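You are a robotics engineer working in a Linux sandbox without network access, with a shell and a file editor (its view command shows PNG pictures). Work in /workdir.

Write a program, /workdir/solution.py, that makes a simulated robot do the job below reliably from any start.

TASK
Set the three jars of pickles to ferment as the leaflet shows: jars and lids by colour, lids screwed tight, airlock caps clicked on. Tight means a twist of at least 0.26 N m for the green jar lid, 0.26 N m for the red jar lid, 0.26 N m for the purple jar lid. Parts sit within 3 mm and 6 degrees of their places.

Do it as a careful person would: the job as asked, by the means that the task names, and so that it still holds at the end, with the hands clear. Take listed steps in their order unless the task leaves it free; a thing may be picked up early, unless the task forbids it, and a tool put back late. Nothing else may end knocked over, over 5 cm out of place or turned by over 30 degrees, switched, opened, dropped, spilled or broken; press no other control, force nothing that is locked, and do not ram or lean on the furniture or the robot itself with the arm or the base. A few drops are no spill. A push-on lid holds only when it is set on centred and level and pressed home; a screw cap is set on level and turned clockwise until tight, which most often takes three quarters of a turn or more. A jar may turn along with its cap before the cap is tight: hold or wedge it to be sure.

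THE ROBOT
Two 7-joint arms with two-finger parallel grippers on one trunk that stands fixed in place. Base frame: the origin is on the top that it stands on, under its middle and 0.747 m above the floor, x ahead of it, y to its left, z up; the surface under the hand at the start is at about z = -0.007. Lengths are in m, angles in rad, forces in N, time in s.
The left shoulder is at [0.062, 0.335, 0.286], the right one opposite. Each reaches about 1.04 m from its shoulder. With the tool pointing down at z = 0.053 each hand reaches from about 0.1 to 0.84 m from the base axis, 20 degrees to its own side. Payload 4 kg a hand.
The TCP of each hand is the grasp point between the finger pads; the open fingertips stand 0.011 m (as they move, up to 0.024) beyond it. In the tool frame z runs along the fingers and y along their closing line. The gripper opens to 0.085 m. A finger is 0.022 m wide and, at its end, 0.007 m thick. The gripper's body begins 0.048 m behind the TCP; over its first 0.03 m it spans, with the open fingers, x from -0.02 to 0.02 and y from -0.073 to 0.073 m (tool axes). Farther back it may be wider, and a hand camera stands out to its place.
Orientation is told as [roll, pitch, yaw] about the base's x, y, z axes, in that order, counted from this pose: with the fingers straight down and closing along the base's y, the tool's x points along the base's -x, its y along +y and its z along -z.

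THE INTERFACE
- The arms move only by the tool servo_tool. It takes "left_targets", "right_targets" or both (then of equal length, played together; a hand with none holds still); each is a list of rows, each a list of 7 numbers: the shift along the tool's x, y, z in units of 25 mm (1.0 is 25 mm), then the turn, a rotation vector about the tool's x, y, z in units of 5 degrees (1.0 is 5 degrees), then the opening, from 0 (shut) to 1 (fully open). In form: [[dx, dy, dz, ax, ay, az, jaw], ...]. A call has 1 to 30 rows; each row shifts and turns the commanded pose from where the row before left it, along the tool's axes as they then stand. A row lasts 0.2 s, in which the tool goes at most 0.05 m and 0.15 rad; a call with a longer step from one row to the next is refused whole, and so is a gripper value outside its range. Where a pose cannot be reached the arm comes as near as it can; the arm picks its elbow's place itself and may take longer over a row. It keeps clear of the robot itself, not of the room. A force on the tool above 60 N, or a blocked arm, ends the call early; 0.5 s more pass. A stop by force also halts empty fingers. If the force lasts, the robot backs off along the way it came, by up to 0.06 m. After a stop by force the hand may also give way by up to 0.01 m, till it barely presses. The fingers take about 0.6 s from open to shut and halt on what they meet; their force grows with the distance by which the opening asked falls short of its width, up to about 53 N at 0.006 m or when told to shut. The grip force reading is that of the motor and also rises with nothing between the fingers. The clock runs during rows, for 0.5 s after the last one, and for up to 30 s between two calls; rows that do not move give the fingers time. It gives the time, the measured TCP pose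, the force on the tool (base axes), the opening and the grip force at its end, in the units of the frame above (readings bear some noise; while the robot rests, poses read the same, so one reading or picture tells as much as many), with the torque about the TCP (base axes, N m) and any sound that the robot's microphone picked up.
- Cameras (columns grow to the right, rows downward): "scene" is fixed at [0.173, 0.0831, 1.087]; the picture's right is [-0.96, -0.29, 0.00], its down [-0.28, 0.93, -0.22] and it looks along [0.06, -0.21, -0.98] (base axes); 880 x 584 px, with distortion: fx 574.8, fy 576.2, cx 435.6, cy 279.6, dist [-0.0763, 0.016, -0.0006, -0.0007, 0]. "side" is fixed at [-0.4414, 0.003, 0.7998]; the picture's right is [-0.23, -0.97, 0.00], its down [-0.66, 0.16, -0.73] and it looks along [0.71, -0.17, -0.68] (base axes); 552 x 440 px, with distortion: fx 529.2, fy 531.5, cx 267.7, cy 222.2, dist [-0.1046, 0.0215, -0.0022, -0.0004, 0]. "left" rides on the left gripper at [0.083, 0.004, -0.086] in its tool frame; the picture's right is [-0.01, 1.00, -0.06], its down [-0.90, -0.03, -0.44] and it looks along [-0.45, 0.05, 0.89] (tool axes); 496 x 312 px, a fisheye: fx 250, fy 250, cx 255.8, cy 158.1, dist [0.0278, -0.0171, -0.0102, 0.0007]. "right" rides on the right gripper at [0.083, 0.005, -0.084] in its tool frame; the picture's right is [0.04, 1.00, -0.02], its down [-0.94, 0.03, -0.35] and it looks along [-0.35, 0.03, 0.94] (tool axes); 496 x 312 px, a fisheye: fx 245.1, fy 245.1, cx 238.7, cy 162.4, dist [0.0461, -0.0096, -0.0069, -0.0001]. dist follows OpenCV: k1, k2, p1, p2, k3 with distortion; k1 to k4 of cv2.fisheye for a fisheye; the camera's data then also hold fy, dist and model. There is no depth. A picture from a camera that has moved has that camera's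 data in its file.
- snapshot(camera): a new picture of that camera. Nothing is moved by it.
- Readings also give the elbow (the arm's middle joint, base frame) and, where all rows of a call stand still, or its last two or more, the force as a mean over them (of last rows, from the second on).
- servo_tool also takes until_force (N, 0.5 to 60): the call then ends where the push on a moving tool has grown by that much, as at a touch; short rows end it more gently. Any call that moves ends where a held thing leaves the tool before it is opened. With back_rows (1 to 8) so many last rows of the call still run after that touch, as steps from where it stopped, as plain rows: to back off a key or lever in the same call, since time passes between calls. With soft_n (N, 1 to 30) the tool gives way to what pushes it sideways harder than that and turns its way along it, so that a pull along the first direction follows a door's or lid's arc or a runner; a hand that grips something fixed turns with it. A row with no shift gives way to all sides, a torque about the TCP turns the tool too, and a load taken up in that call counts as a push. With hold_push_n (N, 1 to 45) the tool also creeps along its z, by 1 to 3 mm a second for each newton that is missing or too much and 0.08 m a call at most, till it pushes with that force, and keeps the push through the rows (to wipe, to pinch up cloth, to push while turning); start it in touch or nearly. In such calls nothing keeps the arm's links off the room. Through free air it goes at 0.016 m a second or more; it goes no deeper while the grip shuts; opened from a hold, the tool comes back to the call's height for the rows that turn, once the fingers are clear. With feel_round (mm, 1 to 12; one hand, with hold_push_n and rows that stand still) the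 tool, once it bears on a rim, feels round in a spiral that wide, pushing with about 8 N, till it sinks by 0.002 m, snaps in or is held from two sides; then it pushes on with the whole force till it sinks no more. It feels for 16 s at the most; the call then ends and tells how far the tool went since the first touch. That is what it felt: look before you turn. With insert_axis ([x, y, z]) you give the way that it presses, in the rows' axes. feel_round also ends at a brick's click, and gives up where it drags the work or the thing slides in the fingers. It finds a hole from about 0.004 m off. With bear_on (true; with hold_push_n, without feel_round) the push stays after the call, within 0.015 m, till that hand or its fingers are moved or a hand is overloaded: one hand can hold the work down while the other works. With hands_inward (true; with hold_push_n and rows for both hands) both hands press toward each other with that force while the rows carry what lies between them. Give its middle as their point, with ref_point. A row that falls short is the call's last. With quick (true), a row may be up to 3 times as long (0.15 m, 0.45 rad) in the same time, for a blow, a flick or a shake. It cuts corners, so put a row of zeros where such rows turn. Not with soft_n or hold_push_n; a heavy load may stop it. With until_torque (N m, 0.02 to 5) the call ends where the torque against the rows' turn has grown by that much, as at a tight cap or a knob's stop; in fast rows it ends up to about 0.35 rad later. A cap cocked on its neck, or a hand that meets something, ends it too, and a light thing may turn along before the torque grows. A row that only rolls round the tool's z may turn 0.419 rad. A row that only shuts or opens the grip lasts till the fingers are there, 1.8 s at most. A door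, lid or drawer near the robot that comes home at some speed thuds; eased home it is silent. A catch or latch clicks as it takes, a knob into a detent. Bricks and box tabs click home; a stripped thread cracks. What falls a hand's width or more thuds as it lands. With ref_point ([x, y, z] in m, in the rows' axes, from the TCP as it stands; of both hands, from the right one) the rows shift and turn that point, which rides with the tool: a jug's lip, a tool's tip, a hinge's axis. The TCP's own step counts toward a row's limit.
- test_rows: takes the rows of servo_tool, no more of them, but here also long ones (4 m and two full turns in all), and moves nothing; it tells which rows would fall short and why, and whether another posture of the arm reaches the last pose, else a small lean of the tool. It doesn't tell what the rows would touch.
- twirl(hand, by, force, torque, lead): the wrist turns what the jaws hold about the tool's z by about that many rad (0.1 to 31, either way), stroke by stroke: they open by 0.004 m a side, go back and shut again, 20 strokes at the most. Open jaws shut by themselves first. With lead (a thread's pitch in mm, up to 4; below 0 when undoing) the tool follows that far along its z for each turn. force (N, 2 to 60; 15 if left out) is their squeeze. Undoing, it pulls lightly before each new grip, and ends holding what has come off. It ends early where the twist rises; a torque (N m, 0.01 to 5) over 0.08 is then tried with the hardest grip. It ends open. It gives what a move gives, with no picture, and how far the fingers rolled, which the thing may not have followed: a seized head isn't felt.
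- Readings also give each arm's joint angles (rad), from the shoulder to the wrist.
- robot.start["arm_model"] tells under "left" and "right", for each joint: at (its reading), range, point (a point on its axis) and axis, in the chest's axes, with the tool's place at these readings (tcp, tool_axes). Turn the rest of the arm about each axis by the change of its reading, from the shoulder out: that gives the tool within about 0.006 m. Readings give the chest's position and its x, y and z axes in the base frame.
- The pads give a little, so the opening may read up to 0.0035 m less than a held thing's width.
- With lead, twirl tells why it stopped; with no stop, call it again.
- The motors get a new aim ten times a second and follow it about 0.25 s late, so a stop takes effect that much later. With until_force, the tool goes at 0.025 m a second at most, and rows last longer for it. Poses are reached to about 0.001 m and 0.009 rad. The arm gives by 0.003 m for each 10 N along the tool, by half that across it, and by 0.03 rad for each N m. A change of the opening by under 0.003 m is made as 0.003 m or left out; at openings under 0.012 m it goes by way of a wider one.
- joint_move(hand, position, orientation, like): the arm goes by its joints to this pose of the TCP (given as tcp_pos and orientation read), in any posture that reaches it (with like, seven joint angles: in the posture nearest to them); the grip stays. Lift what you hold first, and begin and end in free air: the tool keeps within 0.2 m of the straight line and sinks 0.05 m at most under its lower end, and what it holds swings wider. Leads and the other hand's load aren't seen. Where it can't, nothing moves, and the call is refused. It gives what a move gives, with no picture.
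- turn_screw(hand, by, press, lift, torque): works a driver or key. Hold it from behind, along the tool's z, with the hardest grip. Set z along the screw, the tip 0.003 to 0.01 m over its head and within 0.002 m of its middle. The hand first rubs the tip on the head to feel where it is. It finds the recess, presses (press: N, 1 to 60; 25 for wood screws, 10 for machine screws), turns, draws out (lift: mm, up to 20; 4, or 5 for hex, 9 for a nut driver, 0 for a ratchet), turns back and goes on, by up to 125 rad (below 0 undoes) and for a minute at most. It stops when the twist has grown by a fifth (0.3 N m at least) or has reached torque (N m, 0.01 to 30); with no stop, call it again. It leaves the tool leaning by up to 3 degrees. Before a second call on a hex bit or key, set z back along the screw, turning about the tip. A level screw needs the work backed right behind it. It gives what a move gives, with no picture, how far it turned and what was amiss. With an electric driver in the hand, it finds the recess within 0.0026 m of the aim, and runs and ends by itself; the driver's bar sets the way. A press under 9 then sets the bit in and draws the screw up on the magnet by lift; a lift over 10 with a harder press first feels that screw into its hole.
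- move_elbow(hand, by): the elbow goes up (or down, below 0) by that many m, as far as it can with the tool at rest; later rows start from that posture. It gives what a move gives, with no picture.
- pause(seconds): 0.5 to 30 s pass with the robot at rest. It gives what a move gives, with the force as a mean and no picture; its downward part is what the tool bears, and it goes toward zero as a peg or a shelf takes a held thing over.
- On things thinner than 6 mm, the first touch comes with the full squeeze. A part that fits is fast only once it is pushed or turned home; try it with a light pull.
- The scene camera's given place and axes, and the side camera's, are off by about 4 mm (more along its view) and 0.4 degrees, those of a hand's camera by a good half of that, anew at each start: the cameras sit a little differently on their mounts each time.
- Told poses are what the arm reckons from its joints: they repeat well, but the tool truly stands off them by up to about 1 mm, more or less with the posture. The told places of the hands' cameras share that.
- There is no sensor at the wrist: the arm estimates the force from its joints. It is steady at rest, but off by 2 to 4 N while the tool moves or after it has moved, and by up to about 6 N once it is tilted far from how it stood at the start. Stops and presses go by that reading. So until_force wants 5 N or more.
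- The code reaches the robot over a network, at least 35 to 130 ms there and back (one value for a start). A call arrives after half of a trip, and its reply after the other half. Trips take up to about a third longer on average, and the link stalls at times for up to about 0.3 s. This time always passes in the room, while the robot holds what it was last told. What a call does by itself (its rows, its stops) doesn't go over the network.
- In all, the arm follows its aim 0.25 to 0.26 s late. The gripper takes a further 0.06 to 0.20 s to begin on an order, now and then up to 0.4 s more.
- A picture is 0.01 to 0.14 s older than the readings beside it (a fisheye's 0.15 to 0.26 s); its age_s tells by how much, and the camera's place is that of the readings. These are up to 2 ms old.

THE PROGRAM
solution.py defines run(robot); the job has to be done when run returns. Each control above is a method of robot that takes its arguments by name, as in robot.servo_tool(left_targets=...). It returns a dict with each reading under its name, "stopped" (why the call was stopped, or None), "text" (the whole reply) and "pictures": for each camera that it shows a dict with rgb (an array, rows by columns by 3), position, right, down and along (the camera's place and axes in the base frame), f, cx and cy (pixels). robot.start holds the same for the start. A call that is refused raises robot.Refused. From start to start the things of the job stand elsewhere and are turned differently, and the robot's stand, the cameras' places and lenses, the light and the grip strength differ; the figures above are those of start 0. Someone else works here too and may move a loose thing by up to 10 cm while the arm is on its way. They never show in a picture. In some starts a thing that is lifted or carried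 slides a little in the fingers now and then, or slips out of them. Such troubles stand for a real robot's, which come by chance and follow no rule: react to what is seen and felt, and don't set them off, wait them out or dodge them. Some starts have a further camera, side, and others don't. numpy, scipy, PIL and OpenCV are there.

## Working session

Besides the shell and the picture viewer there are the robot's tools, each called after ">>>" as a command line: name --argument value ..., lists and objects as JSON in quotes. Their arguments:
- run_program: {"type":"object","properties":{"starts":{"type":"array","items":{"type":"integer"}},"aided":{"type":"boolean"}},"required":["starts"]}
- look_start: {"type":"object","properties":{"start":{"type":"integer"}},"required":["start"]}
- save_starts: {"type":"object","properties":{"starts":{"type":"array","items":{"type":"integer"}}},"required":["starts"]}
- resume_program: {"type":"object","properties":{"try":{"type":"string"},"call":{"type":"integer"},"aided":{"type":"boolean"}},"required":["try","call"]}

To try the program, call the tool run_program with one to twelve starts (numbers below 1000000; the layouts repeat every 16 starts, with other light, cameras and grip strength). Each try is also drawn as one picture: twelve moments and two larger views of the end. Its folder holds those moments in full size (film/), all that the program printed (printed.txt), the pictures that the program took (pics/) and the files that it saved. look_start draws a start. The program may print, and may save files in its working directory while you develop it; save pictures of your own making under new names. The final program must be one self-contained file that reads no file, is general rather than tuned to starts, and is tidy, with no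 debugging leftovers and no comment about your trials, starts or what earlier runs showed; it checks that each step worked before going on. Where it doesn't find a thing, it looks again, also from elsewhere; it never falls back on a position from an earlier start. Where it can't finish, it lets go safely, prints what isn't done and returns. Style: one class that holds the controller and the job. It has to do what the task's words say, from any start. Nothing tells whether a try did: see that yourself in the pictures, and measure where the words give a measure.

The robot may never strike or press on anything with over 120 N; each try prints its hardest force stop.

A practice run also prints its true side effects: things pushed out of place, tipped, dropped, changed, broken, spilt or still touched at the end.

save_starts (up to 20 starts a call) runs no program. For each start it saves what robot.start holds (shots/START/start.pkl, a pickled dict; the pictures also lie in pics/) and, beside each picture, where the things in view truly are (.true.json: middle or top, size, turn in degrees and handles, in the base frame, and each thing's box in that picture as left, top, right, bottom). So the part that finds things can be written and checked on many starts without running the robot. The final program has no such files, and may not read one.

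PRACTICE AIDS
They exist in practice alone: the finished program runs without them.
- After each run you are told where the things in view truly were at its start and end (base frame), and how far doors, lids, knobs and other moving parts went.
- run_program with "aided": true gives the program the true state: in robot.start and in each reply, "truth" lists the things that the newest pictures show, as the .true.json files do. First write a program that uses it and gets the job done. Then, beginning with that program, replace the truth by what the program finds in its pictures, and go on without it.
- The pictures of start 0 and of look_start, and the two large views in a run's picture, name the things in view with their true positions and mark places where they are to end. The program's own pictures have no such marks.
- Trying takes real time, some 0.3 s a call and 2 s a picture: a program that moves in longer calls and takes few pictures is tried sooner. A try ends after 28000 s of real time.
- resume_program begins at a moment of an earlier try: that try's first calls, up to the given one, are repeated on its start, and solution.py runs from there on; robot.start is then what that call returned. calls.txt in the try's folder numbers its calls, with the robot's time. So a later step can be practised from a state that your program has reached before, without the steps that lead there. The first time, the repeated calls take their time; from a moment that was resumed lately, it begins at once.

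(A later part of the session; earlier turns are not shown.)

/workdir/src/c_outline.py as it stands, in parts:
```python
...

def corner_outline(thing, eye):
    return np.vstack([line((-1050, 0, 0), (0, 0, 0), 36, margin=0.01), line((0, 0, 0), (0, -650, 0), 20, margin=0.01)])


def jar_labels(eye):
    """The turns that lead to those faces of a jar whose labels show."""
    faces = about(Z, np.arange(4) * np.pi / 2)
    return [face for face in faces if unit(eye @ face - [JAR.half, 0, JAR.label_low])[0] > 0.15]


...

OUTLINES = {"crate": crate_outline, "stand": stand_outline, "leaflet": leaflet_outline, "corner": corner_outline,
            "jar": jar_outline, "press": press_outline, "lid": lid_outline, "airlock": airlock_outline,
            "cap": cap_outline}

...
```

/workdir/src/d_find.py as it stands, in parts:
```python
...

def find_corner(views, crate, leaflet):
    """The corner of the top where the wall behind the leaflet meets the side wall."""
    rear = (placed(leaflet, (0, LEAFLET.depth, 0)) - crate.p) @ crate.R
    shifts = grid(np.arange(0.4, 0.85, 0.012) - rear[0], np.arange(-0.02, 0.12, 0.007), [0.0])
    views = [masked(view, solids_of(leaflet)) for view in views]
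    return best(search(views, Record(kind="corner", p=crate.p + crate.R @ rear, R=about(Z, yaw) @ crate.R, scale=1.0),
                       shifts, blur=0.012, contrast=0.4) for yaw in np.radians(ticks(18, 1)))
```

View /workdir/v/a16.jpg

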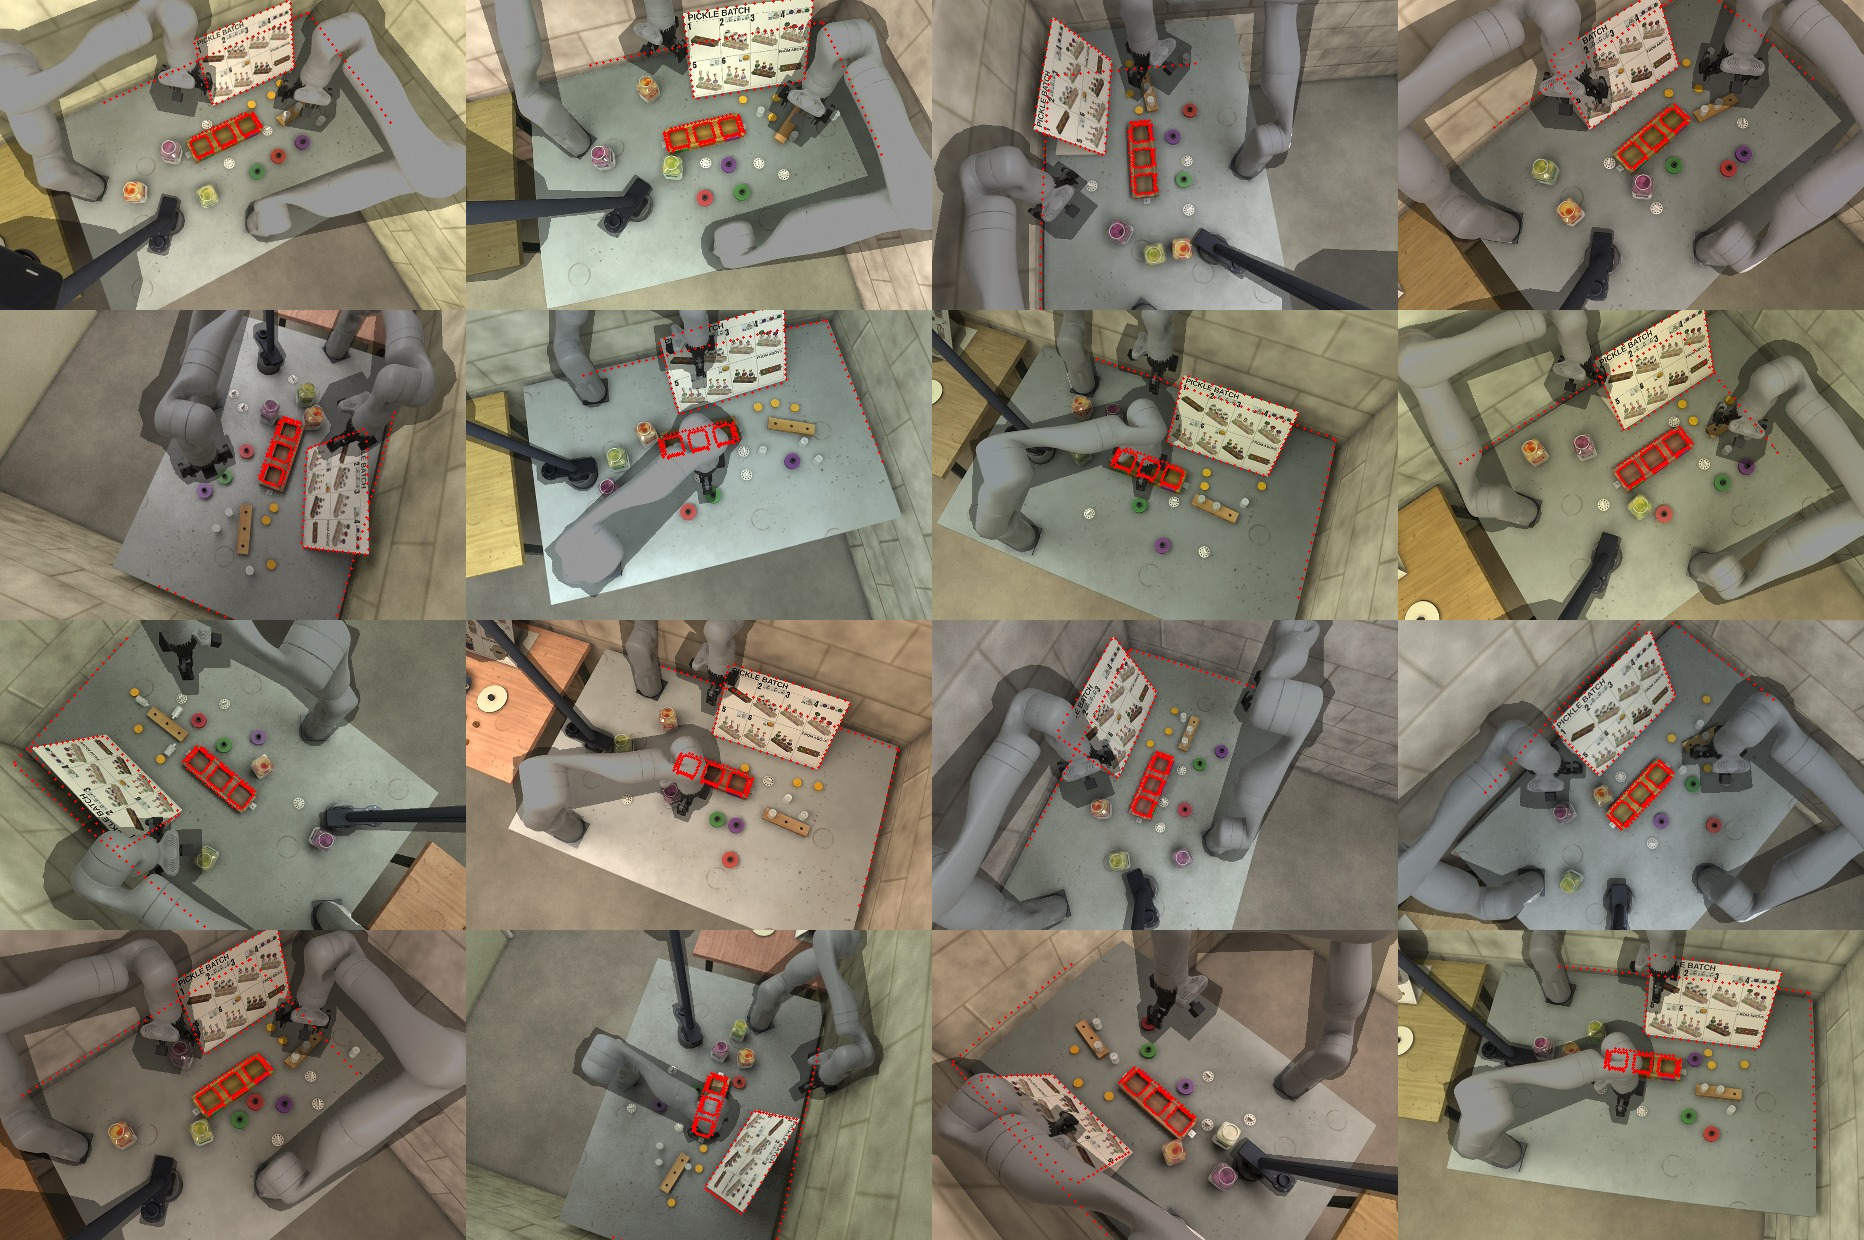

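```bash
cd /workdir && python3 - <<'EOF'
s=open('src/c_outline.py').read()
a=s.index('def corner_outline');b=s.index('def jar_labels')
s=s[:a]+s[b:]
s=s.replace('''"corner": corner_outline,
            "jar": jar_outline, "press": press_outline, "lid": lid_outline, "airlock": airlock_outline,
            "cap": cap_outline}''','''"jar": jar_outline,
            "press": press_outline, "lid": lid_outline, "airlock": airlock_outline, "cap": cap_outline}''')
open('src/c_outline.py','w').write(s)
s=open('src/d_find.py').read();s=s[:s.index('\n\ndef find_corner')];open('src/d_find.py','w').write(s)
EOF
df -h . | tail -1; ls runs/007_start0 runs/007_start0/pics | head -30; du -sh runs/007_start0/*; head -12 runs/007_start0/calls.txt | cut -c1-200; head -40 runs/007_start0/printed.txt | cut -c1-260
```

```text
/dev/vda        252G  1.6G   80G   2% /
runs/007_start0:
calls.txt
film
film.png
log.pkl
pics
printed.txt
solution.py

runs/007_start0/pics:
000_left.json
000_left.png
000_right.json
000_right.png
000_scene.json
000_scene.png
000_side.json
000_side.png
007_right.json
007_right.png
010_right.json
010_right.png
017_right.json
017_right.png
023_right.json
023_right.png
025_right.json
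025_right.png
029_right.json
029_right.png
4.0K	runs/007_start0/calls.txt
3.3M	runs/007_start0/film
1.5M	runs/007_start0/film.png
9.0M	runs/007_start0/log.pkl
5.6M	runs/007_start0/pics
12K	runs/007_start0/printed.txt
8.0K	runs/007_start0/solution.py
1 2.7 s servo_tool
2 7.3 s joint_move
3 8.3 s servo_tool
4 10.0 s servo_tool
5 11.6 s servo_tool
6 11.7 s snapshot
7 14.1 s servo_tool
8 14.2 s snapshot
9 15.1 s servo_tool
10 17.2 s servo_tool
11 18.1 s servo_tool
12 19.3 s servo_tool
go left [0.28 0.33 0.33] err [-0.2  0.6  0.5] [-0.1 -0.1 -0. ] F [1.7, 0.3, -0.2] w 0.0851 None t 2.7
jm [ 0.   -0.   -0.   -0.    0.    0.   -0.01] t7.3 z159.7 e -0.6 0.0 -0.3 a 0.1 0.2 0.1 F 1.7 -1.6 -0.6 T 0.32 0.3 0.11 w 0.0851 0.1 
at t8.3 z101.4 e -0.3 -0.5 -0.6 a -0.0 0.3 0.0 F 1.1 -1.2 -0.1 T 0.11 0.16 0.17 w 0.0851 0.0 
grip t10.0 z102.8 e 0.1 0.3 0.8 a 0.1 0.1 0.0 F -0.1 -2.3 2.9 T 0.17 -0.01 0.12 w 0.0536 51.3 
up t11.6 z161.4 e 0.3 -0.5 -0.6 a 0.0 0.0 -0.0 F 0.8 -1.3 -10.4 T 0.11 0.11 0.03 w 0.052 52.6 
   truth {'name': 'cabbage pickle jar', 'centre': [0.253, 0.052, 0.106], 'yaw': -90.0, 'tilt': 0, 'foot_top_z': [0.05, 0.161]}
over t14.1 z159.5 e -0.2 -0.7 -0.5 a -0.4 0.0 -0.2 F 0.2 -0.5 -10.2 T -0.03 0.07 0.01 w 0.052 52.7 
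   truth {'name': 'cabbage pickle jar', 'centre': [0.431, -0.216, 0.103], 'yaw': -142.0, 'tilt': 1, 'foot_top_z': [0.048, 0.159]}
low t15.1 z142.5 e 0.1 -0.2 0.5 a 0.0 0.2 -0.2 F -1.3 -1.0 -10.5 T 0.04 -0.15 -0.04 w 0.052 52.8 
in t17.2 z112.7 e 0.2 -0.1 14.7 a 0.0 0.2 -0.2 F 1.7 0.3 -7.6 T -0.03 0.31 0.11 w 0.052 53.4 stopped in row 2 (right hand): the force on the tool changed by as much as was asked; the commanded pose now lies on the row's line, as far along as the tool got stopp
rest t18.1 z112.8 e -0.1 0.0 0.1 a 0.0 0.0 0.0 F 1.8 0.2 -8.8 T -0.05 0.33 0.11 w 0.052 53.2 
open t19.3 z112.9 e 0.0 0.0 0.2 a 0.0 0.0 0.0 F 1.1 -1.0 -1.5 T 0.08 0.24 0.11 w 0.0851 0.1 
up t20.4 z170.0 e -0.2 -0.0 0.0 a 0.0 0.0 0.0 F 0.5 -1.4 -0.5 T 0.17 -0.05 -0.08 w 0.0851 0.1 
   truth {'name': 'cabbage pickle jar', 'centre': [0.432, -0.215, 0.057], 'yaw': -142.0, 'tilt': 0, 'foot_top_z': [0.002, 0.112]}
at t23.7 z28.5 e -0.6 -0.8 -0.5 a -0.2 -0.2 0.2 F 0.3 -0.7 0.7 T 0.12 0.17 0.1 w 0.0216 0.1 
grip t24.9 z28.8 e -0.4 -0.8 -0.2 a -0.1 -0.2 0.2 F -0.2 -0.7 0.5 T 0.11 0.11 0.08 w 0.0061 51.3 
   truth {'name': 'pickle press', 'centre': [0.265, -0.177, 0.147], 'yaw': -33.0, 'tilt': 0, 'foot_top_z': [0.133, 0.161]}
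over t28.1 z159.8 e -0.0 -0.5 -0.2 a -0.1 -0.1 0.2 F -0.2 -0.3 -1.5 T -0.11 0.0 0.01 w 0.0061 51.0 
   truth {'name': 'pickle press', 'centre': [0.431, -0.215, 0.138], 'yaw': -33.0, 'tilt': 0, 'foot_top_z': [0.124, 0.152]}
in t30.9 z116.4 e 0.3 -0.2 26.4 a -0.1 -0.2 0.2 F 1.8 -0.9 1.0 T 0.09 0.21 0.11 w 0.0061 51.4 stopped in row 2 (right hand): the force on the tool changed by as much as was asked; the commanded pose now lies on the row's line, as far along as the tool got stop
rest t31.8 z116.4 e -0.2 -0.1 0.0 a 0.0 0.0 0.0 F 1.7 -0.9 0.3 T 0.13 0.24 0.1 w 0.0061 51.3 
   truth {'name': 'pickle press', 'centre': [0.431, -0.215, 0.095], 'yaw': -33.0, 'tilt': 0, 'foot_top_z': [0.081, 0.109]}
open t32.9 z116.4 e -0.2 -0.1 0.0 a 0.0 0.0 0.0 F 1.7 -1.0 0.2 T 0.13 0.21 0.12 w 0.0141 0.0 
up t33.9 z170.6 e -0.3 0.4 0.6 a 0.0 -0.1 0.0 F 1.5 -1.5 -1.6 T 0.28 0.26 -0.11 w 0.0141 0.0 
   truth {'name': 'pickle press', 'centre': [0.431, -0.215, 0.095], 'yaw': -33.0, 'tilt': 0, 'foot_top_z': [0.081, 0.109]}
at t38.8 z15.1 e -0.3 0.6 0.1 a 0.0 0.2 -0.2 F 1.8 -0.7 -0.6 T 0.06 0.38 0.05 w 0.0768 0.0 
grip t40.6 z15.2 e -0.1 0.6 0.2 a 0.0 0.2 -0.2 F 1.8 -0.7 -0.5 T 0.06 0.38 0.05 w 0.0608 52.8 
   truth {'name': 'purple jar lid', 'centre': [0.411, -0.451, 0.156], 'yaw': 48.0, 'tilt': 0, 'foot_top_z': [0.142, 0.171]}
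over t45.9 z159.6 e 0.3 0.5 -0.4 a 0.0 0.2 -0.2 F 0.6 -1.6 -0.3 T 0.07 0.02 0.04 w 0.0608 52.7 
   truth {'name': 'purple jar lid', 'centre': [0.432, -0.214, 0.152], 'yaw': 138.0, 'tilt': 0, 'foot_top_z': [0.137, 0.166]}
on t48.4 z124.7 e -0.2 -0.3 24.7 a 0.1 -0.0 0.1 F 0.8 -0.9 -0.9 T 0.12 0.1 0.1 w 0.0608 52.9 stopped in row 2 (right hand): the force on the tool changed by as much as was asked; the commanded pose now lies on the row's line, as far along as the tool got stopp
rest t49.2 z124.7 e 0.0 0.0 0.0 a 0.0 0.0 0.0 F 0.3 -1.0 -0.8 T 0.1 0.14 0.14 w 0.0608 52.5 
   truth {'name': 'purple jar lid', 'centre': [0.431, -0.214, 0.117], 'yaw': 138.0, 'tilt': 0, 'foot_top_z': [0.103, 0.131]}
twirl t81.5 z120.1 e 1.5 1.2 -4.6 a 0.6 -0.5 172.8 F 0.7 -0.9 -1.0 T 0.05 0.08 0.06 w 0.0752 0.0 the twist at the wrist rose to the torque asked for fingers rolled: 7.348 strokes: 4 stopped: the twist at the wrist rose to the torque asked for
   truth {'name': 'purple jar lid', 'centre': [0.432, -0.216, 0.112], 'yaw': 79.0, 'tilt': 0, 'foot_top_z': [0.098, 0.127]}
['stopped', 'text', 't', 'chest position', 'chest axes', 'fingers rolled', 'strokes', 'truth', 'pictures']
twirl t93.6 z120.9 e 0.3 0.3 0.8 a 0.0 -0.2 -6.7 F 0.0 0.0 -1.0 T -0.03 0.03 0.0 w 0.0749 0.2 the twist at the wrist rose to the torque asked for fingers rolled: 0.035 strokes: 2 stopped: the twist at the wrist rose to the torque asked for
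   truth {'name': 'purple jar lid', 'centre': [0.432, -0.215, 0.112], 'yaw': 79.0, 'tilt': 0, 'foot_top_z': [0.098, 0.127]}
['stopped', 'text', 't', 'chest position', 'chest axes', 'fingers rolled', 'strokes', 'truth', 'pictures']
jm [-0.01 -0.   -0.01 -0.    0.    0.    0.  ] t103.0 z199.5 e 0.2 0.3 -0.5 a -0.1 0.0 -0.0 F 0.2 0.0 -1.3 T -0.05 0.22 -0.05 w 0.0848 0.1 
```

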